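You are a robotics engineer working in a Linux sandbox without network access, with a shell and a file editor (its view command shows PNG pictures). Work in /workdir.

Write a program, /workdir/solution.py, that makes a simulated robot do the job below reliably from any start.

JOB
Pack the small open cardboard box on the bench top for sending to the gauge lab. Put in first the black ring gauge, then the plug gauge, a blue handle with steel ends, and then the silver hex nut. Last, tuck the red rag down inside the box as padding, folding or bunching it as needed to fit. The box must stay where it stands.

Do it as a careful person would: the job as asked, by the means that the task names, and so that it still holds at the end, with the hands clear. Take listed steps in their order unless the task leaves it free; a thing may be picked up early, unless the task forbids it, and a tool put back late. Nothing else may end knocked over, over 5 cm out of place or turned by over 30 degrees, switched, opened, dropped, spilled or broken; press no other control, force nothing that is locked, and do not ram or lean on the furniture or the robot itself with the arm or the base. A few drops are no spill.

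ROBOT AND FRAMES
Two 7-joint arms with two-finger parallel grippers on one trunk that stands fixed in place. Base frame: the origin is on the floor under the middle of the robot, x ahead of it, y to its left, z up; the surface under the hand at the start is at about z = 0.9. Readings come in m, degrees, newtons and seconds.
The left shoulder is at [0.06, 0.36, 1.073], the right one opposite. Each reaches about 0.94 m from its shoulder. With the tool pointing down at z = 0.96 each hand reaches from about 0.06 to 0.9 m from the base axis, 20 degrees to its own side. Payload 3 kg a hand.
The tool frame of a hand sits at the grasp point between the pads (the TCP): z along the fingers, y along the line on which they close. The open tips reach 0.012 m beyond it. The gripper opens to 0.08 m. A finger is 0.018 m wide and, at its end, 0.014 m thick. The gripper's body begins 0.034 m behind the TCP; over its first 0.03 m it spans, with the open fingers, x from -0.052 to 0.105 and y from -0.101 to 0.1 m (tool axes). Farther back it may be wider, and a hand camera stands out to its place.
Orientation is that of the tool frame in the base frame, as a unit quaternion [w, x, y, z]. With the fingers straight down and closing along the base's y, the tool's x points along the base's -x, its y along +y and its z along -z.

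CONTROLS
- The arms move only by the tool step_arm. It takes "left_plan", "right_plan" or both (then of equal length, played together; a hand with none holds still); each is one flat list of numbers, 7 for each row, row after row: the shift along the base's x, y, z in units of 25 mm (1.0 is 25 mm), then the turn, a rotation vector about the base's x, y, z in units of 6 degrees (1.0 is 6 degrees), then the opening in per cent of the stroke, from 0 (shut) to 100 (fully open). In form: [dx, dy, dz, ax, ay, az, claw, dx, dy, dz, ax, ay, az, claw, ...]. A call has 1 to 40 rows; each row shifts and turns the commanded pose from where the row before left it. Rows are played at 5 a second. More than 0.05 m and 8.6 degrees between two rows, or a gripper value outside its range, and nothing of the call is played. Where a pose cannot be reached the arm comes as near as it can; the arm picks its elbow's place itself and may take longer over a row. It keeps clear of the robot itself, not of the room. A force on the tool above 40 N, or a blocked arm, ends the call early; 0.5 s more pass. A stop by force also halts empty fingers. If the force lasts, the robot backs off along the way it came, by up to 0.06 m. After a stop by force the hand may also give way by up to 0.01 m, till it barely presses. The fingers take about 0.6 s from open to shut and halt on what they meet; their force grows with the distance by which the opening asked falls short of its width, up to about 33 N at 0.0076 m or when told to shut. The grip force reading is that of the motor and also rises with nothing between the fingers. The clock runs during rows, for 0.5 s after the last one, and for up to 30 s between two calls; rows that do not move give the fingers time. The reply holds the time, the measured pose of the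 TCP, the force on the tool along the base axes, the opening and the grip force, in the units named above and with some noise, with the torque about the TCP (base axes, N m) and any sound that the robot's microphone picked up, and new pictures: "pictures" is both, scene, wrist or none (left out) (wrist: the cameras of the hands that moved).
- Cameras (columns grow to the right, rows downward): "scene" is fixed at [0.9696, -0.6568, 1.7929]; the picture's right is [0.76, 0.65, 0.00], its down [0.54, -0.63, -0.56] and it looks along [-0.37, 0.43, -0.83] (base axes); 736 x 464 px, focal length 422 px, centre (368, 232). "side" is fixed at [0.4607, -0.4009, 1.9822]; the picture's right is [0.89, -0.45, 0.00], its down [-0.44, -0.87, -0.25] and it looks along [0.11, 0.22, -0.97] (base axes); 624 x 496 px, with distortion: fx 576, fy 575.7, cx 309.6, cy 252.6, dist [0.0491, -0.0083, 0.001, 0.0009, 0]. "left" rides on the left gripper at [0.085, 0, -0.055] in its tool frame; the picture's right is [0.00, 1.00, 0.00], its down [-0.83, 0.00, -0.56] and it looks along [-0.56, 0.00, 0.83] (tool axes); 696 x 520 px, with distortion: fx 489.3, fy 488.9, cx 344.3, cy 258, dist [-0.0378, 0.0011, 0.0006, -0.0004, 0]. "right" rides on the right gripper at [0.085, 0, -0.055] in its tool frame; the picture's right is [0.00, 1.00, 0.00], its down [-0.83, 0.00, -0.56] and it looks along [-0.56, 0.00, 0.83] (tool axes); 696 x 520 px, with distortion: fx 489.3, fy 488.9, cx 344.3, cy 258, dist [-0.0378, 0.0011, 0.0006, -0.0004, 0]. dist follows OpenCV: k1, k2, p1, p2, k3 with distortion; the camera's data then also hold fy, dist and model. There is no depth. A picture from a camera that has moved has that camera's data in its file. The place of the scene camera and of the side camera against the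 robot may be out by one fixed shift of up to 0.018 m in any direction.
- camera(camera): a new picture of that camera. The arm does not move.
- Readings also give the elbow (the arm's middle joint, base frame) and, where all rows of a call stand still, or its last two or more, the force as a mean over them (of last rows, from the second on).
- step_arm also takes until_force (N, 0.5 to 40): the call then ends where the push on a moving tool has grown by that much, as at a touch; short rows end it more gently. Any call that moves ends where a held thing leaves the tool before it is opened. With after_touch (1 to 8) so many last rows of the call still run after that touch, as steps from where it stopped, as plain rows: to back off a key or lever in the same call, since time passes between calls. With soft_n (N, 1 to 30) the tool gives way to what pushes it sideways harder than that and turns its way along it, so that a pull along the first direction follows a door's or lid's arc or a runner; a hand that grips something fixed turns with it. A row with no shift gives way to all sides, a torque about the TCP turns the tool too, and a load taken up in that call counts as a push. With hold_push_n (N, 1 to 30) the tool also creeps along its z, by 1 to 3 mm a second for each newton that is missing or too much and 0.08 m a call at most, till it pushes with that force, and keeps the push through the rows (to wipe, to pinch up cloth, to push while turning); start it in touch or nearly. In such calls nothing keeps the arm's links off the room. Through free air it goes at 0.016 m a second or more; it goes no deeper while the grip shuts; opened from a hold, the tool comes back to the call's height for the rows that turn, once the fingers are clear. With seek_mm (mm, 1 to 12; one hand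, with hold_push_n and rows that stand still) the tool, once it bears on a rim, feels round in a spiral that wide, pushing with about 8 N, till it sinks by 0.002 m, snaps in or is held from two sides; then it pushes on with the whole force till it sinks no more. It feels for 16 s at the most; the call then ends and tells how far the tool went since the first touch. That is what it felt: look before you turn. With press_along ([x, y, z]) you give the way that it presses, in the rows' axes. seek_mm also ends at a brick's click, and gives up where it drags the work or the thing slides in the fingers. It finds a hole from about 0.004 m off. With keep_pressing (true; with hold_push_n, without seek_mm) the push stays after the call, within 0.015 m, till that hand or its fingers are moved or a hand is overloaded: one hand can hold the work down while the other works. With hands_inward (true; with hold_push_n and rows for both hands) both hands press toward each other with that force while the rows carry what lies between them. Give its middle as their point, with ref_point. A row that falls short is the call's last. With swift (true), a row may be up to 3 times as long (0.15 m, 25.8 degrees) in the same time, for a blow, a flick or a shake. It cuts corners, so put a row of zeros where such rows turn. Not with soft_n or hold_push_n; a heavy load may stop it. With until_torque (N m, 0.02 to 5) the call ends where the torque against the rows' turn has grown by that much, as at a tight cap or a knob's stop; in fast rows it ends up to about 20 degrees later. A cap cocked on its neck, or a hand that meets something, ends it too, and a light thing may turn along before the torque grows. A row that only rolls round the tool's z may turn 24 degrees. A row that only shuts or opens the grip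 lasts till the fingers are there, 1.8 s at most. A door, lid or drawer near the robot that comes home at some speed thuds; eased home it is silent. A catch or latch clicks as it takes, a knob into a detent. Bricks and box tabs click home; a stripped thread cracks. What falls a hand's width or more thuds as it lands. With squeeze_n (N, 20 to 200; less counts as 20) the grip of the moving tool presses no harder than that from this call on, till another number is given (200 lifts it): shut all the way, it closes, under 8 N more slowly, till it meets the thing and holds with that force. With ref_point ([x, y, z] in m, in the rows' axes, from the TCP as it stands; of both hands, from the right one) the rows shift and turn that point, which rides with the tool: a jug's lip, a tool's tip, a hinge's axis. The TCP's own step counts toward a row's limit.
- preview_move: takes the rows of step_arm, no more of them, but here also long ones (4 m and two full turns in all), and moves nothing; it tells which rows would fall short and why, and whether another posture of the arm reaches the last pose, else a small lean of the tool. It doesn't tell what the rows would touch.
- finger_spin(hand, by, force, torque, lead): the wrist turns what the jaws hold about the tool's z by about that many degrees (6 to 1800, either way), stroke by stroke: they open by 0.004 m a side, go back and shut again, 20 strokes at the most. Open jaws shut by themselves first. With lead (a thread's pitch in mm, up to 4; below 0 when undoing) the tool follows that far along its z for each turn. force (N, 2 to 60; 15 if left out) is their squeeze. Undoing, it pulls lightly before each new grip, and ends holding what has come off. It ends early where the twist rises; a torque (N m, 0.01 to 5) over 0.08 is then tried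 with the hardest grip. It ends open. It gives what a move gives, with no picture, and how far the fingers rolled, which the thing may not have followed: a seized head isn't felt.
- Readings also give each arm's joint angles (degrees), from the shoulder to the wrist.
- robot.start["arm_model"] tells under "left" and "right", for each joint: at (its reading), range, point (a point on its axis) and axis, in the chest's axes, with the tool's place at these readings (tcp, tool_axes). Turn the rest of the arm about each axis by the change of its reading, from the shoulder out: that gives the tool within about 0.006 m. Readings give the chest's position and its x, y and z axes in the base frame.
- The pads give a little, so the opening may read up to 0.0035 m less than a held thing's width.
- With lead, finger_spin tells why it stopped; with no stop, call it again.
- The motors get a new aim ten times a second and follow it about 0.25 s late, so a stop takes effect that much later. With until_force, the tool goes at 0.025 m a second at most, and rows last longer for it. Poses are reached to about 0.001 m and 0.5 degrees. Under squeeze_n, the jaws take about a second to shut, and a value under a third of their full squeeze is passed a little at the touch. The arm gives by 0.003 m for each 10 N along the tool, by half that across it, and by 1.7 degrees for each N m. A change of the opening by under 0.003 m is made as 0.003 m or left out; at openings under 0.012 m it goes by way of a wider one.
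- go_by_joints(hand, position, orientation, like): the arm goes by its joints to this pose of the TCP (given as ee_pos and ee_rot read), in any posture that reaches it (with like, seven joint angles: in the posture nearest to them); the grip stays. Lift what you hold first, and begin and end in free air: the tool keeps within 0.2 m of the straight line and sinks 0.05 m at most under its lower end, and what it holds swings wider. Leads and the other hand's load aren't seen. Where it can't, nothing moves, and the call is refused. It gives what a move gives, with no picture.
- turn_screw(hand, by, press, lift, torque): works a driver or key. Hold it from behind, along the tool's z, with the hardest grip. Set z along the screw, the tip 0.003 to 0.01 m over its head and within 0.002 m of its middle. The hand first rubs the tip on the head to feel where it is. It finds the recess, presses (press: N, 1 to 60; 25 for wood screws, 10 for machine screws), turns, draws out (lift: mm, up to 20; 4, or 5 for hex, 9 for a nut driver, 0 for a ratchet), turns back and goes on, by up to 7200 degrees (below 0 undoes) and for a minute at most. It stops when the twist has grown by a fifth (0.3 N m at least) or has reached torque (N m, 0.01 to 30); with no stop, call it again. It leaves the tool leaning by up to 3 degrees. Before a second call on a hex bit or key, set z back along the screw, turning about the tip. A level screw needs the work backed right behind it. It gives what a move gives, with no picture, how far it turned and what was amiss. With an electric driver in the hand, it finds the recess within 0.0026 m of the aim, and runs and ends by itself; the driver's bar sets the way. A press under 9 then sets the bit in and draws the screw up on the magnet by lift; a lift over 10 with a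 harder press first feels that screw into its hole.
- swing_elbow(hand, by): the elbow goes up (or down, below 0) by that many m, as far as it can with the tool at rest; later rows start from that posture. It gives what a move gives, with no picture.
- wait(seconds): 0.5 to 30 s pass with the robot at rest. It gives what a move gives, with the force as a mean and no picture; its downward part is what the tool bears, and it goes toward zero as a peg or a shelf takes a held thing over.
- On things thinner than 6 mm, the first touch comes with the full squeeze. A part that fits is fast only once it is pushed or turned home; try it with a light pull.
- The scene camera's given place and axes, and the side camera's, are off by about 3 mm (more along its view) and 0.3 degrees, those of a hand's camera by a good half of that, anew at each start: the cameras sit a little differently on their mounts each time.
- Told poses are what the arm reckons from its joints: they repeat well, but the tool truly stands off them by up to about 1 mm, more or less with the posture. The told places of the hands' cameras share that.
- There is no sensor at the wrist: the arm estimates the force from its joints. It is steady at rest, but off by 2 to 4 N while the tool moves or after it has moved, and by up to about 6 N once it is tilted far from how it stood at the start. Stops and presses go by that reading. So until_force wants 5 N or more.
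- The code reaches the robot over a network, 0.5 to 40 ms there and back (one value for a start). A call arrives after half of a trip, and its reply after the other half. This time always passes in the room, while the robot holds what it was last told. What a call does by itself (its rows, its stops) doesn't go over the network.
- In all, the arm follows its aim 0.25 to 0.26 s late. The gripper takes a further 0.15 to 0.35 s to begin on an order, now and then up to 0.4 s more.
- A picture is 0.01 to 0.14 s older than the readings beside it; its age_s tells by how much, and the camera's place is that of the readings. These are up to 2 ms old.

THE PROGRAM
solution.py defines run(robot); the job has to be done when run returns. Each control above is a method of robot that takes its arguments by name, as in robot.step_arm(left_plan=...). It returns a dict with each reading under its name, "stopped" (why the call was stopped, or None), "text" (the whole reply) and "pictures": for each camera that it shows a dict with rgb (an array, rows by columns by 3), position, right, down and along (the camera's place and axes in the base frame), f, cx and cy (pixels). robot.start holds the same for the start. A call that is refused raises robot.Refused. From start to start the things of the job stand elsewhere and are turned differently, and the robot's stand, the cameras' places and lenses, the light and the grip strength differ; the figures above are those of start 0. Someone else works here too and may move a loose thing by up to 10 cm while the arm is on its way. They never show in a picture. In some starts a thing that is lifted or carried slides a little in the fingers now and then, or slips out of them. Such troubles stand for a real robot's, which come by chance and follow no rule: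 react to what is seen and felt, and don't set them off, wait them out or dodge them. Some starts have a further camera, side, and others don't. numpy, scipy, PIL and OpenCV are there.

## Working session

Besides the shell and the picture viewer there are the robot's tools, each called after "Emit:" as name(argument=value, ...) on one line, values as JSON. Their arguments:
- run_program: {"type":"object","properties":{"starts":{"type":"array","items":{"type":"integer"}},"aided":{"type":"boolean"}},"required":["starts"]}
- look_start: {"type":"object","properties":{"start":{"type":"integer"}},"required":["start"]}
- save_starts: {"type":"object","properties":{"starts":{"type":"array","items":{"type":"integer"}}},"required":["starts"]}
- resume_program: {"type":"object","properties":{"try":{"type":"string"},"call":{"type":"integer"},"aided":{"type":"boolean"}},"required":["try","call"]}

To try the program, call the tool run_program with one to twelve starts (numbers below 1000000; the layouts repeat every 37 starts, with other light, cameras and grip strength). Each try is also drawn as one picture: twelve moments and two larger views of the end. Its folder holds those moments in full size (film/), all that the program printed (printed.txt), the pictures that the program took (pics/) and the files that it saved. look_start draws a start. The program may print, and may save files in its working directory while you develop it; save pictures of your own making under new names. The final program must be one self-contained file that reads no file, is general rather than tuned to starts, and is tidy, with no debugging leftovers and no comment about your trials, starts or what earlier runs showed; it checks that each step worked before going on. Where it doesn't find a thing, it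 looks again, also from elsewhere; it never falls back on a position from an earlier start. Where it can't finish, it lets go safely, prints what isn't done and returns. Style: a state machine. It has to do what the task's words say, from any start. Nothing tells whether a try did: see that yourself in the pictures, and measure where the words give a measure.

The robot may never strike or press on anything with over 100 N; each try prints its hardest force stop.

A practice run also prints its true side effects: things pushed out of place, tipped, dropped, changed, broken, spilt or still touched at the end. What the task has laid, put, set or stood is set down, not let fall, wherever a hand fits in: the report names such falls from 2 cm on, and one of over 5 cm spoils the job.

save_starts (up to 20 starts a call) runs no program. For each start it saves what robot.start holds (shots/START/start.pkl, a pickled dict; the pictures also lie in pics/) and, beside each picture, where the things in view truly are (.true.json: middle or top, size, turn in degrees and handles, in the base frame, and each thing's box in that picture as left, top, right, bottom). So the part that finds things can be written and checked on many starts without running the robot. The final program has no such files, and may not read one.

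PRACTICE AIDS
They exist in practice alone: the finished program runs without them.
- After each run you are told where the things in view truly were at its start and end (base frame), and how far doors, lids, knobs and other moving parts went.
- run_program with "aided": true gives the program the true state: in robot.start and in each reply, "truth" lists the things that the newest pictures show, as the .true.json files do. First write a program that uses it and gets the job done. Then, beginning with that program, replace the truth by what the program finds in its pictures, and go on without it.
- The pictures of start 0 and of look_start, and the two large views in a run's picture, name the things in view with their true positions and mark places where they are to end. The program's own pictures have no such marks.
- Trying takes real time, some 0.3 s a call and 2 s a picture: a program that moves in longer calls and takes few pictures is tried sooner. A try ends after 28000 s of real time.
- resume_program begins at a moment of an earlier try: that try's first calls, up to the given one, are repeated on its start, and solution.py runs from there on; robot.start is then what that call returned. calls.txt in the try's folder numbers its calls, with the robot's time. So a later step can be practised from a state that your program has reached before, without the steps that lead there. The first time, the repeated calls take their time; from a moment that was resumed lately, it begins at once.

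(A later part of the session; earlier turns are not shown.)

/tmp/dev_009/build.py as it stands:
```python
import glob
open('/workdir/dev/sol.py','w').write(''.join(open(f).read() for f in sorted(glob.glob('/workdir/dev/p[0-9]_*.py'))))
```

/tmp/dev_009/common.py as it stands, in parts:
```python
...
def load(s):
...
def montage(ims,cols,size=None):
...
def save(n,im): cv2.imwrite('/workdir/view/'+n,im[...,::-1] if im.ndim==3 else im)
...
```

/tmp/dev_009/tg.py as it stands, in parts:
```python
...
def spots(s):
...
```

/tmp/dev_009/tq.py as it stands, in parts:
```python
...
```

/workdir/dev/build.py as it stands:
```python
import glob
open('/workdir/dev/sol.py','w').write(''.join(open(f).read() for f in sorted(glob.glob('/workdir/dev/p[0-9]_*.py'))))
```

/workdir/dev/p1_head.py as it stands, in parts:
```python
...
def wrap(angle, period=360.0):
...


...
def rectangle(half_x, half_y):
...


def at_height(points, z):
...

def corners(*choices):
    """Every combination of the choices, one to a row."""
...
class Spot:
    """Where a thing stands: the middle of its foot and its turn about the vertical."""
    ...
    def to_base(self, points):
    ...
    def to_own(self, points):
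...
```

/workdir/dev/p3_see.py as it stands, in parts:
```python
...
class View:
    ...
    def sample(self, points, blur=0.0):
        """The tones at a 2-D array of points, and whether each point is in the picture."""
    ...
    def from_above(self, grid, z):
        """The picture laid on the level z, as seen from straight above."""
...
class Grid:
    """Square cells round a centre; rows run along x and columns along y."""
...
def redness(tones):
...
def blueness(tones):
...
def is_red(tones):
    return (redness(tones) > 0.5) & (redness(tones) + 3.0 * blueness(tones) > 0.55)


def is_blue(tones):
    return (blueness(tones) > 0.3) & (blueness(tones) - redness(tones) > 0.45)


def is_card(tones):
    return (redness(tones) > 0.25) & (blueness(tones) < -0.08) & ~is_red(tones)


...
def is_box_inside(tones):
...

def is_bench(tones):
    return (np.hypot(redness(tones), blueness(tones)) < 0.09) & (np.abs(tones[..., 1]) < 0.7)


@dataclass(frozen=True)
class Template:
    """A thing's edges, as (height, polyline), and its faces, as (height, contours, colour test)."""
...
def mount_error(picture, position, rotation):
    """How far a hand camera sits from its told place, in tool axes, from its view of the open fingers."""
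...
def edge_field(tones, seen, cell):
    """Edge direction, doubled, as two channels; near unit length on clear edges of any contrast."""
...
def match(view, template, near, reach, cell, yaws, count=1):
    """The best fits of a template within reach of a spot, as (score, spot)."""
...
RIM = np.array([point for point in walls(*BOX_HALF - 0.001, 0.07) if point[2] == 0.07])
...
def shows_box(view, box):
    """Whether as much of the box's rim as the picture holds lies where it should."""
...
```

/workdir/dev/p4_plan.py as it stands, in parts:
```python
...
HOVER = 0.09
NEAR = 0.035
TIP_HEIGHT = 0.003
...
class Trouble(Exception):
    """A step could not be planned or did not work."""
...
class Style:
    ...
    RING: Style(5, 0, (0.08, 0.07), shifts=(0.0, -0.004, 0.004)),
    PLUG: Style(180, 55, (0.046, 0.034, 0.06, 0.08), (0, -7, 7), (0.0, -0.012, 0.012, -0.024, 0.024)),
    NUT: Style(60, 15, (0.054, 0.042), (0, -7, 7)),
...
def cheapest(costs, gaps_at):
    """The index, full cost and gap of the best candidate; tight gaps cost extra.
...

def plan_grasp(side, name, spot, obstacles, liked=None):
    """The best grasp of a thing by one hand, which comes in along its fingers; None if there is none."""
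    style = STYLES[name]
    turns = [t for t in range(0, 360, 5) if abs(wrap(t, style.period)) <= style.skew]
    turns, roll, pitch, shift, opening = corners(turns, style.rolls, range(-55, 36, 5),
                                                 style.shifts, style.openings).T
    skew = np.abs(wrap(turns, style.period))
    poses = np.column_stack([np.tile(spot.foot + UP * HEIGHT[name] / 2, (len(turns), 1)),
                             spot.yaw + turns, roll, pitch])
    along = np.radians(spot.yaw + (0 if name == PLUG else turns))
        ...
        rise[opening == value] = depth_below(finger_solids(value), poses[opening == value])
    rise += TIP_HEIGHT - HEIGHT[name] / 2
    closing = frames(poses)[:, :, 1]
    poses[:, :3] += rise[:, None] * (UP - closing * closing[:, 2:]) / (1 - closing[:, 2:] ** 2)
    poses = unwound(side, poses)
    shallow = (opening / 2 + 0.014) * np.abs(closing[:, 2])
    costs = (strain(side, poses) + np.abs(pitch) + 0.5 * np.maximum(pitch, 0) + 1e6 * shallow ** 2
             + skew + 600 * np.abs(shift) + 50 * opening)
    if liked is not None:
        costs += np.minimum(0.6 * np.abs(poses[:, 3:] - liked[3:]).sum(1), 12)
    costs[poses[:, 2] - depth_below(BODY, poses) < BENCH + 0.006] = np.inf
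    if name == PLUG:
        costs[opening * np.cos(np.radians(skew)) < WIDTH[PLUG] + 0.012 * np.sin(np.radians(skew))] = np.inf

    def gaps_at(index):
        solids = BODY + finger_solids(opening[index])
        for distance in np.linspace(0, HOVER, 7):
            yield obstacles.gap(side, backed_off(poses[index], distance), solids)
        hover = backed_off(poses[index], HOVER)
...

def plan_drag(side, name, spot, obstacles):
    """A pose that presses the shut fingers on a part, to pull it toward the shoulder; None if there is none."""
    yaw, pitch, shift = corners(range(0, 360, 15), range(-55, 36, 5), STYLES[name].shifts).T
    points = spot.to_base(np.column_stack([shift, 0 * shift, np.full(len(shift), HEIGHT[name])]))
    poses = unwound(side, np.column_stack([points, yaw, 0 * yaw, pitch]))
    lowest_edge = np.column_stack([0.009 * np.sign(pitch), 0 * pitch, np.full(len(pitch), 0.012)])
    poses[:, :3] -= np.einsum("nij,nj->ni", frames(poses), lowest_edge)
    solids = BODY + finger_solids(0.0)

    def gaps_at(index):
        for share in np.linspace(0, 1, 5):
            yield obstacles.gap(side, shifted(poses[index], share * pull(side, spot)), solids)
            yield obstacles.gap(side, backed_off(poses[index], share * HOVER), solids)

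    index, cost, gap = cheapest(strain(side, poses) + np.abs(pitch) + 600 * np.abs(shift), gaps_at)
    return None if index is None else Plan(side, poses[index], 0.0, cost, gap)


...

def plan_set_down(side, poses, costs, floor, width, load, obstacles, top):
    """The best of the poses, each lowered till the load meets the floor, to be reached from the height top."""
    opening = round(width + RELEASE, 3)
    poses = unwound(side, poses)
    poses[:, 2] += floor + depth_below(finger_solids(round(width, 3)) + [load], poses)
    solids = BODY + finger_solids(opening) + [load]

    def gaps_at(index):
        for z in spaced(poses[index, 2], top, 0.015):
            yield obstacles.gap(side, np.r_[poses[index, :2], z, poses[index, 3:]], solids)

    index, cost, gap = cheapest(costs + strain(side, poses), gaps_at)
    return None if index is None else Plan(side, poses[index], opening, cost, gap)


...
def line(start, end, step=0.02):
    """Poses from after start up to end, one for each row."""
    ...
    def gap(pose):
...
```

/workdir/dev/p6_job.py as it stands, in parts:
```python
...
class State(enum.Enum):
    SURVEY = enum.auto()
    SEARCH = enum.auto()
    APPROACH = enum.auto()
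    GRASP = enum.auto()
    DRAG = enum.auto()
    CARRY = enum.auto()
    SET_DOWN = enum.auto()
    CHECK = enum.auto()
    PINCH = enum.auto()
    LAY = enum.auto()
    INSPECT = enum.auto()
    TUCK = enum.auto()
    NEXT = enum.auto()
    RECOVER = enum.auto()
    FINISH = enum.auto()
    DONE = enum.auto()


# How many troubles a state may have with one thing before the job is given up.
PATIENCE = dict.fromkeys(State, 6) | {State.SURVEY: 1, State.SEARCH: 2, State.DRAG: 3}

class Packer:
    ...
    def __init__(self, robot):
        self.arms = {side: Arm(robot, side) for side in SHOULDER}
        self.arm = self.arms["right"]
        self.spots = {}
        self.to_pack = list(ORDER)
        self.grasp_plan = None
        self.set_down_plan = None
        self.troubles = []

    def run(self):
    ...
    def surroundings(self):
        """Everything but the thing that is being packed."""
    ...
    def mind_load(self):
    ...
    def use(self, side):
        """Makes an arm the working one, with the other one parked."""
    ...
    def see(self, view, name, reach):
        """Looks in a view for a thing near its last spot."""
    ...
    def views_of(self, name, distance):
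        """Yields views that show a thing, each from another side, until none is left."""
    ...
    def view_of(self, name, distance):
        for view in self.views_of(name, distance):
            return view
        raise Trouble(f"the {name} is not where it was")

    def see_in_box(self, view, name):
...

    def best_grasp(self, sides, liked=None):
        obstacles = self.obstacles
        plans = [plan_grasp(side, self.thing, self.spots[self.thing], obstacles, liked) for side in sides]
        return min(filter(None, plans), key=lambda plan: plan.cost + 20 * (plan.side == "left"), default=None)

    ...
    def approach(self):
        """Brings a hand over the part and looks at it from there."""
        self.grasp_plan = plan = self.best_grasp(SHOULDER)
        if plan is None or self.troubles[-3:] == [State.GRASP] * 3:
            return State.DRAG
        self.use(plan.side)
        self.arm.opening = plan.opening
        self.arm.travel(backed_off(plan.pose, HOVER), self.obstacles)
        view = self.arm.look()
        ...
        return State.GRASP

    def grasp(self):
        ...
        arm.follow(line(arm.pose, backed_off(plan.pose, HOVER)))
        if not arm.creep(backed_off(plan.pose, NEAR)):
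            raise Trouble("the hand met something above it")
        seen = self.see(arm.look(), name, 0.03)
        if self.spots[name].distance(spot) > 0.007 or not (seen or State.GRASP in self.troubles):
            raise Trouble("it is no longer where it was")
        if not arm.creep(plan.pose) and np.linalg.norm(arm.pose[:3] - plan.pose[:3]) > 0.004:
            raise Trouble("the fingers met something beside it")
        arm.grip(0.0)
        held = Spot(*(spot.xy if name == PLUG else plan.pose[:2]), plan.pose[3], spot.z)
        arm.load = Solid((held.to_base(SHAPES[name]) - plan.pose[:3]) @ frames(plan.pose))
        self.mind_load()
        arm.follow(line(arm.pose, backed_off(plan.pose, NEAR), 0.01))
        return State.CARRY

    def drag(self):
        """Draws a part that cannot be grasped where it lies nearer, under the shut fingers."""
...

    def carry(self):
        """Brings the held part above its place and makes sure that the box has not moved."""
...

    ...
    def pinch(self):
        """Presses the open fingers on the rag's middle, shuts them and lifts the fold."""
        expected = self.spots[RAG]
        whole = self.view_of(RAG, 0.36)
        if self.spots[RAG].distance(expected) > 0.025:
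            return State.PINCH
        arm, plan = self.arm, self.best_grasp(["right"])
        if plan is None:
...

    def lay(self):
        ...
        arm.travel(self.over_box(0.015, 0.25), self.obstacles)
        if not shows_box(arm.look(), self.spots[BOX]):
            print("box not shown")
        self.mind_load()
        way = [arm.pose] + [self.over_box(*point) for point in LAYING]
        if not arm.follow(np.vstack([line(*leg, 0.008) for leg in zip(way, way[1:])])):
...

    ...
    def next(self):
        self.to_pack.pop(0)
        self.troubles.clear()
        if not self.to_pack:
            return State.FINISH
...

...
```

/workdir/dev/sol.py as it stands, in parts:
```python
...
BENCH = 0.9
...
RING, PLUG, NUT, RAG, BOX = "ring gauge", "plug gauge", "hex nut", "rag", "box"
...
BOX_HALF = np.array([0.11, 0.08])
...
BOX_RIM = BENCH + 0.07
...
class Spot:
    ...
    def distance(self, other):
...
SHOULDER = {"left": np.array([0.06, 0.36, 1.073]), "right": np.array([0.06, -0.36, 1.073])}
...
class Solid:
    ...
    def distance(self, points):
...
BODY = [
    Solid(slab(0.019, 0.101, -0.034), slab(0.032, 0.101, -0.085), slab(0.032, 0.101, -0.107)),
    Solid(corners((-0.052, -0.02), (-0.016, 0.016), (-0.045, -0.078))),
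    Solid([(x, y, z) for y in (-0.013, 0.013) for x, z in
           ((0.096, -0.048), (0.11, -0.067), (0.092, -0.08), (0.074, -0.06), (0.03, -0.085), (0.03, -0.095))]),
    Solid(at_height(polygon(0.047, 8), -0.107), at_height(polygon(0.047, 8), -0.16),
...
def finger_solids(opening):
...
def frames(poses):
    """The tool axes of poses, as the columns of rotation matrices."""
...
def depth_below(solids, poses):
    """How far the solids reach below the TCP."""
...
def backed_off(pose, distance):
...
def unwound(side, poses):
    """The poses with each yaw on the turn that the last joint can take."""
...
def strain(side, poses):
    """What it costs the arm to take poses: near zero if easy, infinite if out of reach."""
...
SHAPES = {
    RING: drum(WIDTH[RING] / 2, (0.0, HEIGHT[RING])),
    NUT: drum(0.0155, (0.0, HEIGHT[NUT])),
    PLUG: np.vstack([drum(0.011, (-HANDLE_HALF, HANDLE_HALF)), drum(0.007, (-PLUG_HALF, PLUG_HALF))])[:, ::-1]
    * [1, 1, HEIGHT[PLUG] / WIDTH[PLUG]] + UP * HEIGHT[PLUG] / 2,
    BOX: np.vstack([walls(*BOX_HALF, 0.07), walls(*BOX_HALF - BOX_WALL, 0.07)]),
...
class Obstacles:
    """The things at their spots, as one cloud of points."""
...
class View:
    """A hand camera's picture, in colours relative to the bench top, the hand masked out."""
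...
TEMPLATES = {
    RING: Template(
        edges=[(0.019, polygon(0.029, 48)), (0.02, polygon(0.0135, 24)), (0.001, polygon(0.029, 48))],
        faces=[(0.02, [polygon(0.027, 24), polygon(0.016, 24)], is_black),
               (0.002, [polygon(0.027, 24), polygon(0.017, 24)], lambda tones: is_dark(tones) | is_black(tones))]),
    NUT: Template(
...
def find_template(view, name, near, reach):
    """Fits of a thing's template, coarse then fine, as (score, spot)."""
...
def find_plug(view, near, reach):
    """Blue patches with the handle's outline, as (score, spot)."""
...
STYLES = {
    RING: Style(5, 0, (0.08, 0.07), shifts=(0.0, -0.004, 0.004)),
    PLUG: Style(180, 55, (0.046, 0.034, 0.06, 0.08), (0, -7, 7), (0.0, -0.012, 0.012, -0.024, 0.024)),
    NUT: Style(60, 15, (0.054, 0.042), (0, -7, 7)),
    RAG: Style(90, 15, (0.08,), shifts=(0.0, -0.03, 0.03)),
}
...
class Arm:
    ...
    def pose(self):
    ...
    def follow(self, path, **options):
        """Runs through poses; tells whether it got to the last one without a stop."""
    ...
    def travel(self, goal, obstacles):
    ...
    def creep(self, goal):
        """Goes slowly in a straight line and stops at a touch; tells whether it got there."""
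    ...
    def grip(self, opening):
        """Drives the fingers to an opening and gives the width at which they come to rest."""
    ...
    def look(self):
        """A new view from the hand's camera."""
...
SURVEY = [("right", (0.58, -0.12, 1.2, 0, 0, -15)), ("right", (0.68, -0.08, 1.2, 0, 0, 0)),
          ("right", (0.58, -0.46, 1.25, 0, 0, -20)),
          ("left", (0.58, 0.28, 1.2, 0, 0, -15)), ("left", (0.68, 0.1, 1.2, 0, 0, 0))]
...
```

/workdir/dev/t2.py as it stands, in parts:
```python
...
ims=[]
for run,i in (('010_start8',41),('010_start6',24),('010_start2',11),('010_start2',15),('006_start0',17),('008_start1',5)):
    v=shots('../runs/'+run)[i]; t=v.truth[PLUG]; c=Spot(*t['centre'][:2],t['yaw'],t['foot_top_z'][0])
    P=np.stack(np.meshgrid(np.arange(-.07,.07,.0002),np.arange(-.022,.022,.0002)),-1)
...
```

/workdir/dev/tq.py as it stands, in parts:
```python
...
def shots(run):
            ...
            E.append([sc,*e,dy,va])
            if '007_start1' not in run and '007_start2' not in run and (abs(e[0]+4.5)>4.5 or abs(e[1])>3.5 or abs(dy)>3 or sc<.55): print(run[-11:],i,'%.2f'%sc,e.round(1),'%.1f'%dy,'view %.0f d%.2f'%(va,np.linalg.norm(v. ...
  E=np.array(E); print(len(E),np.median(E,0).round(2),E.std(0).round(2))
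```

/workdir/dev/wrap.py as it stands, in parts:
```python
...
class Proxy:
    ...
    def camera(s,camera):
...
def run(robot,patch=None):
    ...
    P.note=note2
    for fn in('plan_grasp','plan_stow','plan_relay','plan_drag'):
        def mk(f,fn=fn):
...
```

```bash
cd /workdir/dev; cat > t4.py <<'E'
from tq import *
ims=[]
for run in ('010_start8','008_start5','007_start1','010_start2'):
    v=shots('../runs/'+run)[2]; t=v.truth[BOX]; c=Spot(*t['centre'][:2],t['yaw'])
    g=Grid(c.xy,.14,.0008); tones,seen=v.from_above(g,BOX_RIM)
    im=np.clip(np.exp(tones)*110,0,255).astype(np.uint8)
    f=edge_field(tones,seen,.0008); e=np.dstack([128+127*f[...,0],128+127*f[...,1],255*is_box_inside(tones)]).clip(0,255).astype(np.uint8)
    for p in c.to_base(at_height(rectangle(*BOX_HALF),0)): 
        q=((p[:2]-c.xy)/.0008+175).astype(int); cv2.circle(im,(q[1],q[0]),2,(255,255,0),-1)
    ims+=[im,e]; print(v.bench_colour,[round(match(v,Template([e],[]),c,.004,.0008,[c.yaw])[0][0],2) for e in TEMPLATES[BOX].edges])
save('a.png',montage(ims,4))
E
python t4.py
```

```text
[130. 130. 111.] [np.float64(0.86), np.float64(0.75)]
[134. 134. 114.] [np.float64(0.62), np.float64(0.66)]
[110. 113.  99.] [np.float64(0.54), np.float64(0.53)]
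[134. 143. 126.] [np.float64(0.51), np.float64(0.55)]
```

View /workdir/view/a.png

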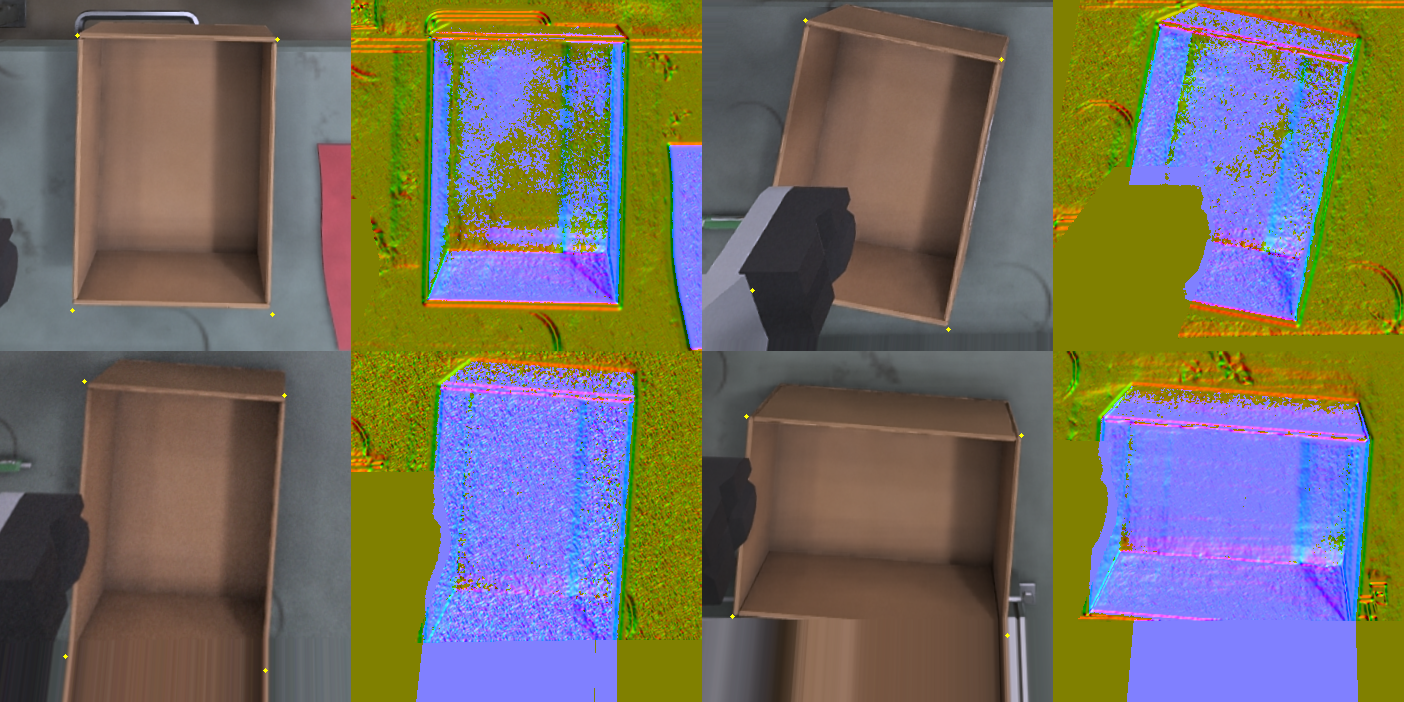

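```bash
cd /workdir/dev; cat > t5.py <<'E'
from tq import *
for run in sorted(glob.glob('/workdir/runs/0[01][046-9]*/shots.pkl')):
    if '007_start1' in run or '007_start2' in run or '008_start2' in run or '008_start4' in run: continue
    L=pickle.load(open(run,'rb'))
    if 'truth' not in L[0][1]: continue
    V=shots(run[:-10]); v=[v for v in V[5:] if BOX in v.truth and abs(v.P[1]+.5)<.2][0]; t=v.truth[BOX]; c=Spot(*t['centre'][:2],t['yaw'])
    P=c.to_base(at_height(np.stack(np.meshgrid(np.linspace(-.1,.1,40),np.linspace(-.07,.07,30)),-1),.07))
    tn,seen=v.sample(P,1.5); tn=tn[seen]
    E=[mount_error(p,*pose(r,'right')) for r,p in L[:3]]
    zs=np.arange(-.012,.0121,.002); sc=[match(v,Template(TEMPLATES[BOX].edges,[]),replace(c,z=BENCH+dz),.005,.0008,[c.yaw])[0][0] for dz in zs]
    print(run[14:-10],t['size'],'red',np.percentile(redness(tn),[2,50,98]).round(2),'blue',np.percentile(blueness(tn),[2,50,98]).round(2),'mount',(np.median(E,0)*1e3).round(1),'dz %.0f %.2f'%(zs[np.argmax(sc)]*1e3,max(sc)),'f',round(v.camera['f']),v.bench_colour)
E
python t5.py
```

```text
Traceback (most recent call last):
  File "/workdir/dev/t5.py", line 6, in <module>
    V=shots(run[:-10]); v=[v for v in V[5:] if BOX in v.truth and abs(v.P[1]+.5)<.2][0]; t=v.truth[BOX]; c=Spot(*t['centre'][:2],t['yaw'])
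                          ~~~~~~~~~~~~~~~~~~~~~~~~~~~~~~~~~~~~~~~~~~~~~~~~~~~~~~~~~~^^^
IndexError: list index out of range
```

```bash
cd /workdir/dev; sed -i 's/\[046-9\]/[06-9]/; s/; v=\[v for v in V\[5:\] if BOX in v.truth and abs(v.P\[1\]+.5)<.2\]\[0\]/; v=[v for v in V[5:]+V[2:3] if BOX in v.truth and v.P[1]<-.3][0]/' t5.py; python t5.py
```

```text
006_start0 [0.22, 0.16, 0.07] red [0.3  0.34 0.41] blue [-0.3  -0.22 -0.15] mount [ 0.6 -1.8  0. ] dz -2 0.79 f 489 [133. 140. 125.]
007_start3 [0.22, 0.16, 0.07] red [0.3  0.33 0.4 ] blue [-0.3  -0.21 -0.16] mount [-1.  -0.6  1.5] dz -2 0.59 f 489 [100. 108.  98.]
007_start4 [0.22, 0.16, 0.07] red [0.28 0.31 0.36] blue [-0.27 -0.23 -0.17] mount [-0.2  0.4  3.6] dz 0 0.88 f 489 [115. 121. 109.]
008_start1 [0.22, 0.16, 0.07] red [0.26 0.29 0.33] blue [-0.24 -0.19 -0.14] mount [-1.5 -0.4  3.9] dz 0 0.83 f 489 [110. 113.  99.]
008_start5 [0.22, 0.16, 0.07] red [0.24 0.26 0.3 ] blue [-0.21 -0.16 -0.14] mount [1.  2.  1.8] dz -12 0.19 f 489 [134. 134. 114.]
010_start16 [0.22, 0.16, 0.07] red [0.28 0.31 0.38] blue [-0.28 -0.22 -0.16] mount [-0.3  0.7  0.4] dz 0 0.89 f 489 [125. 137. 127.]
010_start2 [0.22, 0.16, 0.07] red [0.25 0.27 0.35] blue [-0.3  -0.22 -0.17] mount [-0.2 -0.6  0.2] dz 0 0.82 f 489 [134. 143. 126.]
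010_start6 [0.22, 0.16, 0.07] red [0.28 0.31 0.4 ] blue [-0.32 -0.23 -0.17] mount [-2.1 -0.2  5.1] dz -2 0.89 f 489 [144. 145. 128.]
010_start8 [0.22, 0.16, 0.07] red [0.22 0.25 0.29] blue [-0.21 -0.17 -0.11] mount [-1.5  1.   1. ] dz -2 0.75 f 489 [130. 130. 111.]
```

Emit:
save_starts(starts=[37,38,39,40,41,42,43,44,45,46,47,48,49,50,51,52,53,54,55,56])

```text
shots/37: start.pkl, pics/000_scene.true.json, pics/000_right.true.json, pics/000_left.true.json, pics/000_side.true.json
shots/38: start.pkl, pics/000_scene.true.json, pics/000_right.true.json, pics/000_left.true.json, pics/000_side.true.json
shots/39: start.pkl, pics/000_scene.true.json, pics/000_right.true.json, pics/000_left.true.json, pics/000_side.true.json
shots/40: start.pkl, pics/000_scene.true.json, pics/000_right.true.json, pics/000_left.true.json, pics/000_side.true.json
shots/41: start.pkl, pics/000_scene.true.json, pics/000_right.true.json, pics/000_left.true.json, pics/000_side.true.json
shots/42: start.pkl, pics/000_scene.true.json, pics/000_right.true.json, pics/000_left.true.json, pics/000_side.true.json
shots/43: start.pkl, pics/000_scene.true.json, pics/000_right.true.json, pics/000_left.true.json, pics/000_side.true.json
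shots/44: start.pkl, pics/000_scene.true.json, pics/000_right.true.json, pics/000_left.true.json, pics/000_side.true.json
shots/45: start.pkl, pics/000_scene.true.json, pics/000_right.true.json, pics/000_left.true.json, pics/000_side.true.json
shots/46: start.pkl, pics/000_scene.true.json, pics/000_right.true.json, pics/000_left.true.json, pics/000_side.true.json
shots/47: start.pkl, pics/000_scene.true.json, pics/000_right.true.json, pics/000_left.true.json, pics/000_side.true.json
shots/48: start.pkl, pics/000_scene.true.json, pics/000_right.true.json, pics/000_left.true.json, pics/000_side.true.json
shots/49: start.pkl, pics/000_scene.true.json, pics/000_right.true.json, pics/000_left.true.json, pics/000_side.true.json
shots/50: start.pkl, pics/000_scene.true.json, pics/000_right.true.json, pics/000_left.true.json, pics/000_side.true.json
shots/51: start.pkl, pics/000_scene.true.json, pics/000_right.true.json, pics/000_left.true.json, pics/000_side.true.json
shots/52: start.pkl, pics/000_scene.true.json, pics/000_right.true.json, pics/000_left.true.json, pics/000_side.true.json
shots/53: start.pkl, pics/000_scene.true.json, pics/000_right.true.json, pics/000_left.true.json, pics/000_side.true.json
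shots/54: start.pkl, pics/000_scene.true.json, pics/000_right.true.json, pics/000_left.true.json, pics/000_side.true.json
shots/55: start.pkl, pics/000_scene.true.json, pics/000_right.true.json, pics/000_left.true.json, pics/000_side.true.json
shots/56: start.pkl, pics/000_scene.true.json, pics/000_right.true.json, pics/000_left.true.json, pics/000_side.true.json
```

Emit:
save_starts(starts=[74,75,76,77,78,79,80,81,82,83,84,85,86,87,88,89,90,91,92,93])

```text
shots/74: start.pkl, pics/000_scene.true.json, pics/000_right.true.json, pics/000_left.true.json, pics/000_side.true.json
shots/75: start.pkl, pics/000_scene.true.json, pics/000_right.true.json, pics/000_left.true.json, pics/000_side.true.json
shots/76: start.pkl, pics/000_scene.true.json, pics/000_right.true.json, pics/000_left.true.json, pics/000_side.true.json
shots/77: start.pkl, pics/000_scene.true.json, pics/000_right.true.json, pics/000_left.true.json, pics/000_side.true.json
shots/78: start.pkl, pics/000_scene.true.json, pics/000_right.true.json, pics/000_left.true.json, pics/000_side.true.json
shots/79: start.pkl, pics/000_scene.true.json, pics/000_right.true.json, pics/000_left.true.json, pics/000_side.true.json
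shots/80: start.pkl, pics/000_scene.true.json, pics/000_right.true.json, pics/000_left.true.json, pics/000_side.true.json
shots/81: start.pkl, pics/000_scene.true.json, pics/000_right.true.json, pics/000_left.true.json, pics/000_side.true.json
shots/82: start.pkl, pics/000_scene.true.json, pics/000_right.true.json, pics/000_left.true.json, pics/000_side.true.json
shots/83: start.pkl, pics/000_scene.true.json, pics/000_right.true.json, pics/000_left.true.json, pics/000_side.true.json
shots/84: start.pkl, pics/000_scene.true.json, pics/000_right.true.json, pics/000_left.true.json, pics/000_side.true.json
shots/85: start.pkl, pics/000_scene.true.json, pics/000_right.true.json, pics/000_left.true.json, pics/000_side.true.json
shots/86: start.pkl, pics/000_scene.true.json, pics/000_right.true.json, pics/000_left.true.json, pics/000_side.true.json
shots/87: start.pkl, pics/000_scene.true.json, pics/000_right.true.json, pics/000_left.true.json, pics/000_side.true.json
shots/88: start.pkl, pics/000_scene.true.json, pics/000_right.true.json, pics/000_left.true.json, pics/000_side.true.json
shots/89: start.pkl, pics/000_scene.true.json, pics/000_right.true.json, pics/000_left.true.json, pics/000_side.true.json
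shots/90: start.pkl, pics/000_scene.true.json, pics/000_right.true.json, pics/000_left.true.json, pics/000_side.true.json
shots/91: start.pkl, pics/000_scene.true.json, pics/000_right.true.json, pics/000_left.true.json, pics/000_side.true.json
shots/92: start.pkl, pics/000_scene.true.json, pics/000_right.true.json, pics/000_left.true.json, pics/000_side.true.json
shots/93: start.pkl, pics/000_scene.true.json, pics/000_right.true.json, pics/000_left.true.json, pics/000_side.true.json
```

```bash
cd /workdir/dev; cat ts.py
```

```text
from tq import *
for run in sorted(glob.glob('/workdir/runs/00[67]*')):
    V=shots(run)[:28]; 
    for name,r,h in((RING,0.021,0.02),(NUT,0.012,0.015)):
        rows=[]
        for i,v in enumerate(V):
            t=v.truth.get(name)
            if not t or t['foot_top_z'][0]>0.906 or v.w<0.02: continue
            P=at_height(polygon(r,24)+t['centre'][:2],t['foot_top_z'][0]+h)[None]
            T,seen=v.sample(P)
            if seen.all(): rows.append((i,*np.median(T[0,:,1:2],0),np.median(redness(T)),np.median(blueness(T))))
        a=np.array(rows)
        if len(a): print(run[-10:],name,len(a),'G',np.percentile(a[:,1],[0,50,100]).round(2),'red',np.percentile(a[:,2],[0,50,100]).round(2),'blue',np.percentile(a[:,3],[0,10,50,100]).round(2))
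```

```bash
cd /workdir/dev; cat > t6.py <<'E'
import build,os
from common import *
from sol import *
R={k:[] for k in ('rag','card','blue','bench','nutS','ringS','plugS','mount')}
for s in sorted(int(d) for d in os.listdir('../shots')):
    st,tr=load(s)
    for h in SHOULDER:
        p=st['pictures'][h]; P,F=pose(st,h); e=mount_error(p,P,F); R['mount'].append([*e*1e3,s])
        v=View(p,[x.vertices@F.T+P for x in finger_solids(.08)],None,F@e); R['bench'].append([*np.log(v.bench_colour[[0,2]]/v.bench_colour[1]),v.bench_colour[1],s])
        for k,n,hx,hy,z in (('rag','shop rag',.07,.07,.902),('card','shipping box',.1,.07,.97),('blue','plug gauge',.028,.006,.914)):
            t=tr[n]; c=Spot(*t['centre'][:2],t.get('yaw',0),0)
            tn,seen=v.sample(c.to_base(at_height(np.stack(np.meshgrid(np.linspace(-hx,hx,30),np.linspace(-hy,hy,20)),-1),z)),1.0)
            if seen.mean()>.3: tn=tn[seen]; R[k].append([np.median(redness(tn)),np.median(blueness(tn)),np.median(tn[:,1]),{'rag':is_red,'card':is_card,'blue':is_blue}[k](tn).mean(),s])
        for k,n in (('nutS',NUT),('ringS',RING),('plugS',PLUG)):
            c=Spot(*tr[n]['centre'][:2])
            if v.sample(c.to_base(SHAPES[n])[None])[1].all():
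                fits=find_plug(v,c,.02) if n==PLUG else find_template(v,n,c,.02)
                R[k].append([max([a for a,b in fits if b.distance(c)<.012],default=0),s])
for k,a in R.items():
    a=np.array(a); print(k,len(a),*[np.percentile(a[:,j],[0,5,50,95,100]).round(2) for j in range(a.shape[1]-1)],'lowest',a[np.argsort(a[:,-2])[:3],-1])
E
python t6.py
```

```text
rag 94 [0.59 0.63 0.75 0.84 0.87] [0.1  0.1  0.12 0.14 0.15] [-0.54 -0.46 -0.24 -0.02  0.16] [1. 1. 1. 1. 1.] lowest [0. 1. 1.]
card 57 [0.23 0.26 0.33 0.35 0.35] [-0.25 -0.23 -0.22 -0.19 -0.19] [-0.39 -0.32 -0.13  0.01  0.16] [0.13 0.81 1.   1.   1.  ] lowest [16. 86. 38.]
blue 92 [-0.39 -0.29 -0.22 -0.15 -0.13] [0.4  0.43 0.5  0.54 0.58] [-0.38 -0.34 -0.18  0.03  0.13] [0.66 0.72 0.83 0.99 1.  ] lowest [44. 19. 52.]
bench 120 [-0.14 -0.12 -0.05  0.    0.03] [-0.19 -0.17 -0.12 -0.07 -0.03] [ 78.    94.   113.   141.05 172.  ] lowest [39. 78. 12.]
nutS 71 [0.42 0.5  0.64 0.86 0.93] lowest [17. 49. 92.]
ringS 65 [0.35 0.43 0.56 0.61 0.63] lowest [92. 15. 89.]
plugS 66 [0.   0.82 0.89 0.95 0.97] lowest [45. 49. 15.]
mount 120 [-3.75 -2.85 -0.15  1.96  4.5 ] [-2.85 -1.65 -0.15  1.65  2.7 ] [-3.75 -1.8   0.45  3.9   5.85] lowest [51.  8. 38.]
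```

```bash
cd /workdir/dev; python - <<'E'
s=open('p3_see.py').read()
s=s.replace("(redness(tones) > 0.5) & (redness(tones) + 3.0 * blueness(tones) > 0.55)","(redness(tones) > 0.42) & (redness(tones) + 3.0 * blueness(tones) > 0.5)")
s=s.replace("(blueness(tones) > 0.3) & (blueness(tones) - redness(tones) > 0.45)","(blueness(tones) > 0.26) & (blueness(tones) - redness(tones) > 0.38)")
s=s.replace("(redness(tones) > 0.25) & (blueness(tones) < -0.08)","(redness(tones) > 0.14) & (blueness(tones) < -0.05)")
a=s.index("def is_bench"); b=s.index("@dataclass(frozen=True)\nclass Template")
s=s[:a]+s[b:]
open('p3_see.py','w').write(s)

s=open('p4_plan.py').read()
a=s.index("def plan_drag"); b=s.index("def plan_set_down")
s=s[:a]+'''def plan_nudge(side, plug, obstacles, surroundings):
    """A cost and three poses for the shut fingers: beside one end of the plug, against it, and drawn in with it.

    This turns a plug that lies across the arm's way at the limit of its reach. None if there is no room.
    """
    end, turns, pitch = corners((-1, 1), [t for t in range(0, 360, 5) if abs(wrap(t - 90, 180)) <= 30],
                                range(-55, 36, 5)).T
    inward = np.sign(plug.to_own(SHOULDER[side])[1])
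    ways = np.array([np.column_stack([plug.to_base(at_height(np.column_stack([along * end, across * inward + 0 * end]), 0)),
                                      plug.yaw + turns, 0 * turns, pitch])
                     for along, across in ((0.086, 0.0), (0.064, 0.0), (0.038, 0.037))])
    ways[:, :, 2] += TIP_HEIGHT + depth_below(finger_solids(0.0), ways[0])
    ways[:, :, 3] = unwound(side, ways[0])[:, 3]
    solids = BODY + finger_solids(0.0)

    def gaps_at(index):
        for distance in np.linspace(0, HOVER, 7):
            yield obstacles.gap(side, backed_off(ways[0, index], distance), solids)
        for pose in (*ways[1:, index], backed_off(ways[2, index], NEAR)):
            yield surroundings.gap(side, pose, solids)

    away = np.linalg.norm(ways[1, :, :3] - SHOULDER[side], axis=1)
    index, cost, _ = cheapest(strain(side, ways[0]) + np.abs(pitch) + np.abs(wrap(turns - 90, 180)) + 1000 * away, gaps_at)
    return None if index is None else (cost, side, ways[:, index])


'''+s[b:]
s=s.replace("obstacles, liked=None):\n    \"\"\"The best grasp of a thing by one hand, which comes in along its fingers; None if there is none.\"\"\"",
 "obstacles, leanings=()):\n    \"\"\"The best grasp of a thing by one hand, which comes in along its fingers; None if there is none.\n\n    Each leaning is a pose and what it costs, or saves, to turn the hand like that.\n    \"\"\"")
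s=s.replace('''    if liked is not None:
        costs += np.minimum(0.6 * np.abs(poses[:, 3:] - liked[3:]).sum(1), 12)
''','''    for pose, cost in leanings:
        costs += cost * np.maximum(1 - np.abs(poses[:, 3:] - pose[3:]).sum(1) / 25, 0)
''')
s=s.replace("(0.0, -0.012, 0.012, -0.024, 0.024))","(0.0, -0.012, 0.012, -0.024, 0.024))")
open('p4_plan.py','w').write(s)

s=open('p6_job.py').read()
a=s.index("    def drag(self)"); b=s.index("    def carry(self)")
s=s[:a]+'''    def nudge(self):
        """Swings one end of the plug nearer, so that a hand can take it."""
        plug = self.spots[PLUG]
        plans = [plan_nudge(side, plug, self.obstacles, self.surroundings) for side in SHOULDER]
        if not any(plans):
            raise Trouble("no hand can reach it where it lies")
        _, side, way = min(filter(None, plans))
        self.use(side)
        arm = self.arm
        arm.opening = 0.0
        arm.travel(backed_off(way[0], HOVER), self.obstacles)
        if self.see(arm.look(), PLUG, 0.12) and self.spots[PLUG].distance(plug) > 0.005:
            return State.APPROACH
        if not arm.creep(way[0]):
            raise Trouble("the fingers met something beside it")
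        arm.creep(way[1])
        arm.creep(arm.pose + way[2] - way[1])
        arm.follow(line(arm.pose, backed_off(arm.pose, NEAR), 0.01))
        self.troubles.append(State.NUDGE)
        return State.SEARCH

'''+s[b:]
s=s.replace("State.DRAG: 3","State.NUDGE: 4").replace("    DRAG = enum","    NUDGE = enum")
s=s.replace('''        if plan is None or self.troubles[-3:] == [State.GRASP] * 3:
            return State.DRAG
''','''        if plan is None and self.thing == PLUG:
            return State.NUDGE
        if plan is None:
            raise Trouble("no hand can take it where it lies")
''')
s=s.replace('''    def best_grasp(self, sides, liked=None):
        obstacles = self.obstacles
        plans = [plan_grasp(side, self.thing, self.spots[self.thing], obstacles, liked) for side in sides]
''','''    def best_grasp(self, sides, *liked):
        obstacles = self.obstacles
        leanings = [(pose, -15) for pose in liked] + [(pose, 60) for pose in self.failed_grasps]
        plans = [plan_grasp(side, self.thing, self.spots[self.thing], obstacles, leanings) for side in sides]
''')
s=s.replace('''        if not arm.creep(backed_off(plan.pose, NEAR)):
            raise Trouble("the hand met something above it")
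        seen = self.see(arm.look(), name, 0.03)
        if self.spots[name].distance(spot) > 0.007 or not (seen or State.GRASP in self.troubles):
            raise Trouble("it is no longer where it was")
        if not arm.creep(plan.pose) and np.linalg.norm(arm.pose[:3] - plan.pose[:3]) > 0.004:
            raise Trouble("the fingers met something beside it")
        arm.grip(0.0)
''','''        if arm.creep(backed_off(plan.pose, NEAR)):
            seen = self.see(arm.look(), name, 0.03)
            if self.spots[name].distance(spot) > 0.008 or not (seen or State.GRASP in self.troubles):
                raise Trouble("it is no longer where it was")
            arm.creep(plan.pose)
        if np.linalg.norm(arm.pose[:3] - plan.pose[:3]) > 0.004:
            self.failed_grasps.append(plan.pose)
            raise Trouble("the hand met something on its way down")
        arm.grip(0.0)
''')
s=s.replace("        self.troubles = []\n","        self.failed_grasps = []\n        self.troubles = []\n").replace("        self.troubles.clear()\n","        self.failed_grasps.clear()\n        self.troubles.clear()\n")
s=s.replace('''        for view in self.views_of(name, distance):
            return view
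        raise Trouble(f"the {name} is not where it was")
''','''        """A view with the thing in its middle."""
        for _ in range(3):
            expected = self.spots[name]
            view = next(self.views_of(name, distance), None)
            if view and self.spots[name].distance(expected) < 0.025:
                return view
        raise Trouble(f"the {name} is not where it was")
''')
s=s.replace('''        expected = self.spots[RAG]
        whole = self.view_of(RAG, 0.36)
        if self.spots[RAG].distance(expected) > 0.025:
            return State.PINCH
''','''        whole = self.view_of(RAG, 0.36)
''')
s=s.replace('''        if not shows_box(arm.look(), self.spots[BOX]):
            print("box not shown")
        self.mind_load()
''','''        self.mind_load()
''')
open('p6_job.py','w').write(s)
s=open('wrap.py').read()
s=s.replace(",'plan_drag'):","):")
open('wrap.py','w').write(s)
E
cat > t7.py <<'E'
from tg import *
st,_=load(0); cam=st['pictures']['right']; P0,R0=pose(st,'right')
rng=np.random.default_rng(0)
boxes=[Spot(rng.uniform(.58,.83),rng.uniform(-.64,-.37),rng.uniform(0,180)) for i in range(150)]
pts=np.array([b.to_base(RIM[::4]) for b in boxes]); res=[]
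for x,y,z,yaw,p in corners((.58,.62,.66,.7,.74),(-.46,-.5),(1.25,1.3,1.34),(0,),(-30,-20,-10,0)):
    ps=np.array([x,y,z,yaw,0,p]); F=frames(ps)
    if strain('right',ps)>8: continue
    c=dict(cam,position=ps[:3]+F@R0.T@(cam['position']-P0),**{k:F@R0.T@cam[k] for k in('right','down','along')})
    v=View(c,[s.vertices@F.T+ps[:3] for s in finger_solids(.08)],np.ones(3,np.float32))
    sh=v.sample(pts)[1].mean(1); res.append((np.percentile(sh,5).round(2),sh.mean().round(3),ps.tolist()))
for r in sorted(res)[-5:]: print(r)
print([r for r in res if r[2]==[.58,-.46,1.25,0,0,-20]])
for s in (2,8,6):
    T=spots(s)
    for h in SHOULDER:
        p=plan_nudge(h,T[PLUG],Obstacles(T),Obstacles({k:v for k,v in T.items() if k!=PLUG})); print(s,h,p and (round(p[0]),p[2].round(3).tolist()))
E
python t7.py
```

```text
(np.float64(0.79), np.float64(0.96), [0.58, -0.46, 1.25, 0.0, 0.0, -10.0])
(np.float64(0.87), np.float64(0.983), [0.58, -0.46, 1.3, 0.0, 0.0, -10.0])
(np.float64(0.87), np.float64(0.984), [0.58, -0.5, 1.3, 0.0, 0.0, -10.0])
(np.float64(0.93), np.float64(0.991), [0.58, -0.46, 1.34, 0.0, 0.0, -10.0])
(np.float64(0.97), np.float64(0.995), [0.58, -0.5, 1.34, 0.0, 0.0, -10.0])
[(np.float64(0.54), np.float64(0.851), [0.58, -0.46, 1.25, 0.0, 0.0, -20.0])]
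2 left None
2 right (944, [[0.917, -0.133, 0.918, 14.0, 0.0, 35.0], [0.914, -0.111, 0.918, 14.0, 0.0, 35.0], [0.873, -0.091, 0.918, 14.0, 0.0, 35.0]])
8 left None
8 right (901, [[0.904, -0.274, 0.918, -26.0, 0.0, 25.0], [0.914, -0.255, 0.918, -26.0, 0.0, 25.0], [0.892, -0.215, 0.918, -26.0, 0.0, 25.0]])
6 left (895, [[0.845, 0.099, 0.918, -138.0, 0.0, -25.0], [0.861, 0.084, 0.918, -138.0, 0.0, -25.0], [0.855, 0.039, 0.918, -138.0, 0.0, -25.0]])
6 right (1002, [[0.845, 0.099, 0.918, 217.0, 0.0, -40.0], [0.861, 0.084, 0.918, 217.0, 0.0, -40.0], [0.855, 0.039, 0.918, 217.0, 0.0, -40.0]])
```

```bash
cd /workdir/dev; sed -i 's/("right", (0.58, -0.46, 1.25, 0, 0, -20))/("right", (0.58, -0.5, 1.34, 0, 0, -10))/' p6_job.py; python build.py; cp ../solution.py /tmp/wrap_solution.py; cat >> ../solution.py <<'E'
import sol
sol.STYLES[sol.PLUG]=sol.replace(sol.STYLES[sol.PLUG],skew=20)
E
```

```text
(no output)
```

Emit:
run_program(starts=[39,45], aided=true)

```text
start 39: the program ran to its end; ended at 319 s after 129 calls; force stops 0; side effects: none; picture: runs/013_start39/film.png
truly, at the start (base frame, m): ring gauge middle [0.681, 0.078, 0.91], turned -86.0 degrees; shipping box middle [0.778, -0.514, 0.935], turned 86.0 degrees; plug gauge middle [0.904, -0.048, 0.91], turned -81.0 degrees; hex nut middle [0.825, 0.017, 0.907], turned 49.0 degrees; shop rag middle [0.733, -0.202, 0.901], its own corners [[0.62, -0.113, 0.901], [0.642, -0.309, 0.901], [0.839, -0.288, 0.901], [0.817, -0.092, 0.901]], 100% lying open; shaft middle [0.682, 0.266, 0.915], turned -91.0 degrees; shaft middle [0.678, 0.323, 0.915], turned -90.0 degrees; parts tray middle [0.68, 0.35, 0.912], turned -90.0 degrees; shaft middle [0.679, 0.377, 0.915], turned -90.0 degrees
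truly, at the end (base frame, m): ring gauge middle [0.752, -0.556, 0.914], turned -170.0 degrees; shipping box middle [0.778, -0.514, 0.935], turned 86.0 degrees; plug gauge middle [0.777, -0.463, 0.914], turned 176.0 degrees; hex nut middle [0.811, -0.55, 0.911], turned 176.0 degrees; shop rag middle [0.792, -0.517, 0.921], its own corners [[0.74, -0.422, 0.905], [0.741, -0.606, 0.916], [0.776, -0.614, 0.905], [0.746, -0.435, 0.91]], 54% lying open; shaft middle [0.68, 0.433, 0.915], turned -90.0 degrees; shaft middle [0.679, 0.377, 0.915], turned -90.0 degrees; shaft middle [0.678, 0.323, 0.915], turned -90.0 degrees; parts tray middle [0.68, 0.35, 0.912], turned -90.0 degrees; shaft middle [0.682, 0.266, 0.915], turned -91.0 degrees
truly, parts that move: run-out tester crank turns from 0 (shut) to 360 (open) degrees: 0 at the start, 0 to 0 on the way, -0 at the end; run-out tester front roller turns from 0 (shut) to 360 (open) degrees: 0 at the start, 0 to 0 on the way, -0 at the end; run-out tester dial plunger slides from 0 (shut) to 6 (open) mm: -0 at the start, -0 to -0 on the way, -0 at the end; run-out tester rear roller turns from 0 (shut) to 360 (open) degrees: 0 at the start, 0 to 0 on the way, -0 at the end; wipes drawer slides from 0 (shut) to 368 (open) mm: -0 at the start, -0 to -0 on the way, -0 at the end; crack tester sprung tail contact slides from 0 (shut) to 7 (open) mm: 0 at the start, 0 to 0 on the way, 0 at the end
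['plug gauge: it is not between the fingers'] rag top 0.943 cpu 50

start 45: the program ran to its end; ended at 316 s after 118 calls; force stops 0; side effects: none; picture: runs/013_start45/film.png
truly, at the start (base frame, m): ring gauge middle [0.82, 0.069, 0.91], turned -5.0 degrees; shipping box middle [0.687, -0.49, 0.935], turned -1.0 degrees; plug gauge middle [0.942, -0.196, 0.91], turned -116.0 degrees; hex nut middle [0.64, 0.131, 0.907], turned -58.0 degrees; shop rag middle [0.783, -0.252, 0.901], its own corners [[0.67, -0.163, 0.901], [0.692, -0.359, 0.901], [0.889, -0.338, 0.901], [0.867, -0.142, 0.901]], 100% lying open; shaft middle [0.732, 0.216, 0.915], turned -91.0 degrees; shaft middle [0.728, 0.273, 0.915], turned -90.0 degrees; parts tray middle [0.73, 0.3, 0.912], turned -90.0 degrees; shaft middle [0.729, 0.327, 0.915], turned -90.0 degrees; shaft middle [0.73, 0.383, 0.915], turned -90.0 degrees
truly, at the end (base frame, m): ring gauge middle [0.643, -0.467, 0.914], turned -167.0 degrees; shipping box middle [0.687, -0.49, 0.935], turned -1.0 degrees; plug gauge middle [0.737, -0.495, 0.914], turned -90.0 degrees; hex nut middle [0.652, -0.527, 0.911], turned -30.0 degrees; shop rag middle [0.684, -0.51, 0.922], its own corners [[0.775, -0.449, 0.905], [0.601, -0.459, 0.92], [0.588, -0.501, 0.905], [0.755, -0.461, 0.922]], 54% lying open; shaft middle [0.73, 0.383, 0.915], turned -90.0 degrees; shaft middle [0.729, 0.327, 0.915], turned -90.0 degrees; parts tray middle [0.73, 0.3, 0.912], turned -90.0 degrees; shaft middle [0.728, 0.273, 0.915], turned -90.0 degrees
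truly, parts that move: run-out tester crank turns from 0 (shut) to 360 (open) degrees: 0 at the start, 0 to 0 on the way, 0 at the end; run-out tester front roller turns from 0 (shut) to 360 (open) degrees: 0 at the start, 0 to 0 on the way, 0 at the end; run-out tester dial plunger slides from 0 (shut) to 6 (open) mm: -0 at the start, -0 to -0 on the way, -0 at the end; run-out tester rear roller turns from 0 (shut) to 360 (open) degrees: 0 at the start, 0 to 0 on the way, 0 at the end; wipes drawer slides from 0 (shut) to 368 (open) mm: -0 at the start, -0 to -0 on the way, -0 at the end; roughness tester trace button slides from 0 (shut) to 5 (open) mm: -0 at the start, -0 to -0 on the way, -0 at the end
['ring gauge: it is no longer where it was'] rag top 0.946 cpu 59
```

```bash
cd /workdir/runs; for s in 39 45; do grep -A19 "^NUDGE" 011_start$s/log.txt | grep -v " pic " | cut -c1-150 | sed 's/q \[.*el//' | head -36; done
```

```text
grep: 011_start39/log.txt: No such file or directory
grep: 011_start45/log.txt: No such file or directory
```

```bash
cd /workdir/runs; ls | tail -4; cat ../solution.py; for s in 39 45; do grep -A19 "^NUDGE" 013_start$s/log.txt | grep -v " pic " | sed 's/q \[.*el//' | cut -c1-150 | head -36; done
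```

```text
010_start6
010_start8
013_start39
013_start45
import sys; sys.path.insert(0,'/workdir/dev')
from wrap import run
import sol
sol.STYLES[sol.PLUG]=sol.replace(sol.STYLES[sol.PLUG],skew=20)
NUDGE ['plug gauge'] cpu 34
    32 107.0 r 23  [0.8677, -0.1393, 0.9921] F [0.0, -0.8, 1.4] w 0.0  -0.02 
      miss plug gauge
    34 111.1 r 18 {'until_force': 7.0} [0.916, -0.1269, 0.9178] F [-0.9, -1.4, 1.1] w 0.0  -0.02 
    35 112.7 r 5 {'until_force': 7.0} [0.9154, -0.1176, 0.9182] F [-0.7, -3.5, 0.0] w 0.0  -0.01 stopped in row 5 (right hand): the force on the tool 
    36 114.0 r 10 {'until_force': 7.0} [0.9052, -0.1188, 0.9182] F [-0.6, -2.4, -1.1] w 0.0  -0.01 stopped in row 4 (right hand): the force on the too
    37 115.3 r 4  [0.886, -0.1227, 0.9466] F [-0.6, -0.4, -0.7] w 0.0  -0.02 
SEARCH ['plug gauge'] cpu 34
    38 118.3 r 12  [0.7944, -0.0818, 1.1065] F [1.4, -0.4, 0.6] w 0.08  -0.01 
      TRUTH plug gauge [0.904, -0.048, 0.91] -> [0.894, -0.047, 0.91] -90.0 0  
      see plug gauge 0.95 [ 0.894 -0.043] 89 err [-0.2  3.6] -1.3 tilt 0
APPROACH ['plug gauge'] cpu 34
      plan_grasp right [0.892, -0.067, 0.923, 68.668, -7.0, 35.0] op 0.06 skew 20.0 c132 gap10.0
    40 122.4 r 14  [0.8653, -0.1124, 0.9958] F [-0.9, -0.9, 2.7] w 0.06  -0.08 
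      see plug gauge 0.85 [ 0.895 -0.046] 89 err [0.8 1.1] -1.1 tilt 0
GRASP ['plug gauge'] cpu 35
      plan_grasp right [0.893, -0.069, 0.923, 68.92, -7.0, 35.0] op 0.06 skew 20.0 c117 gap10.0
```

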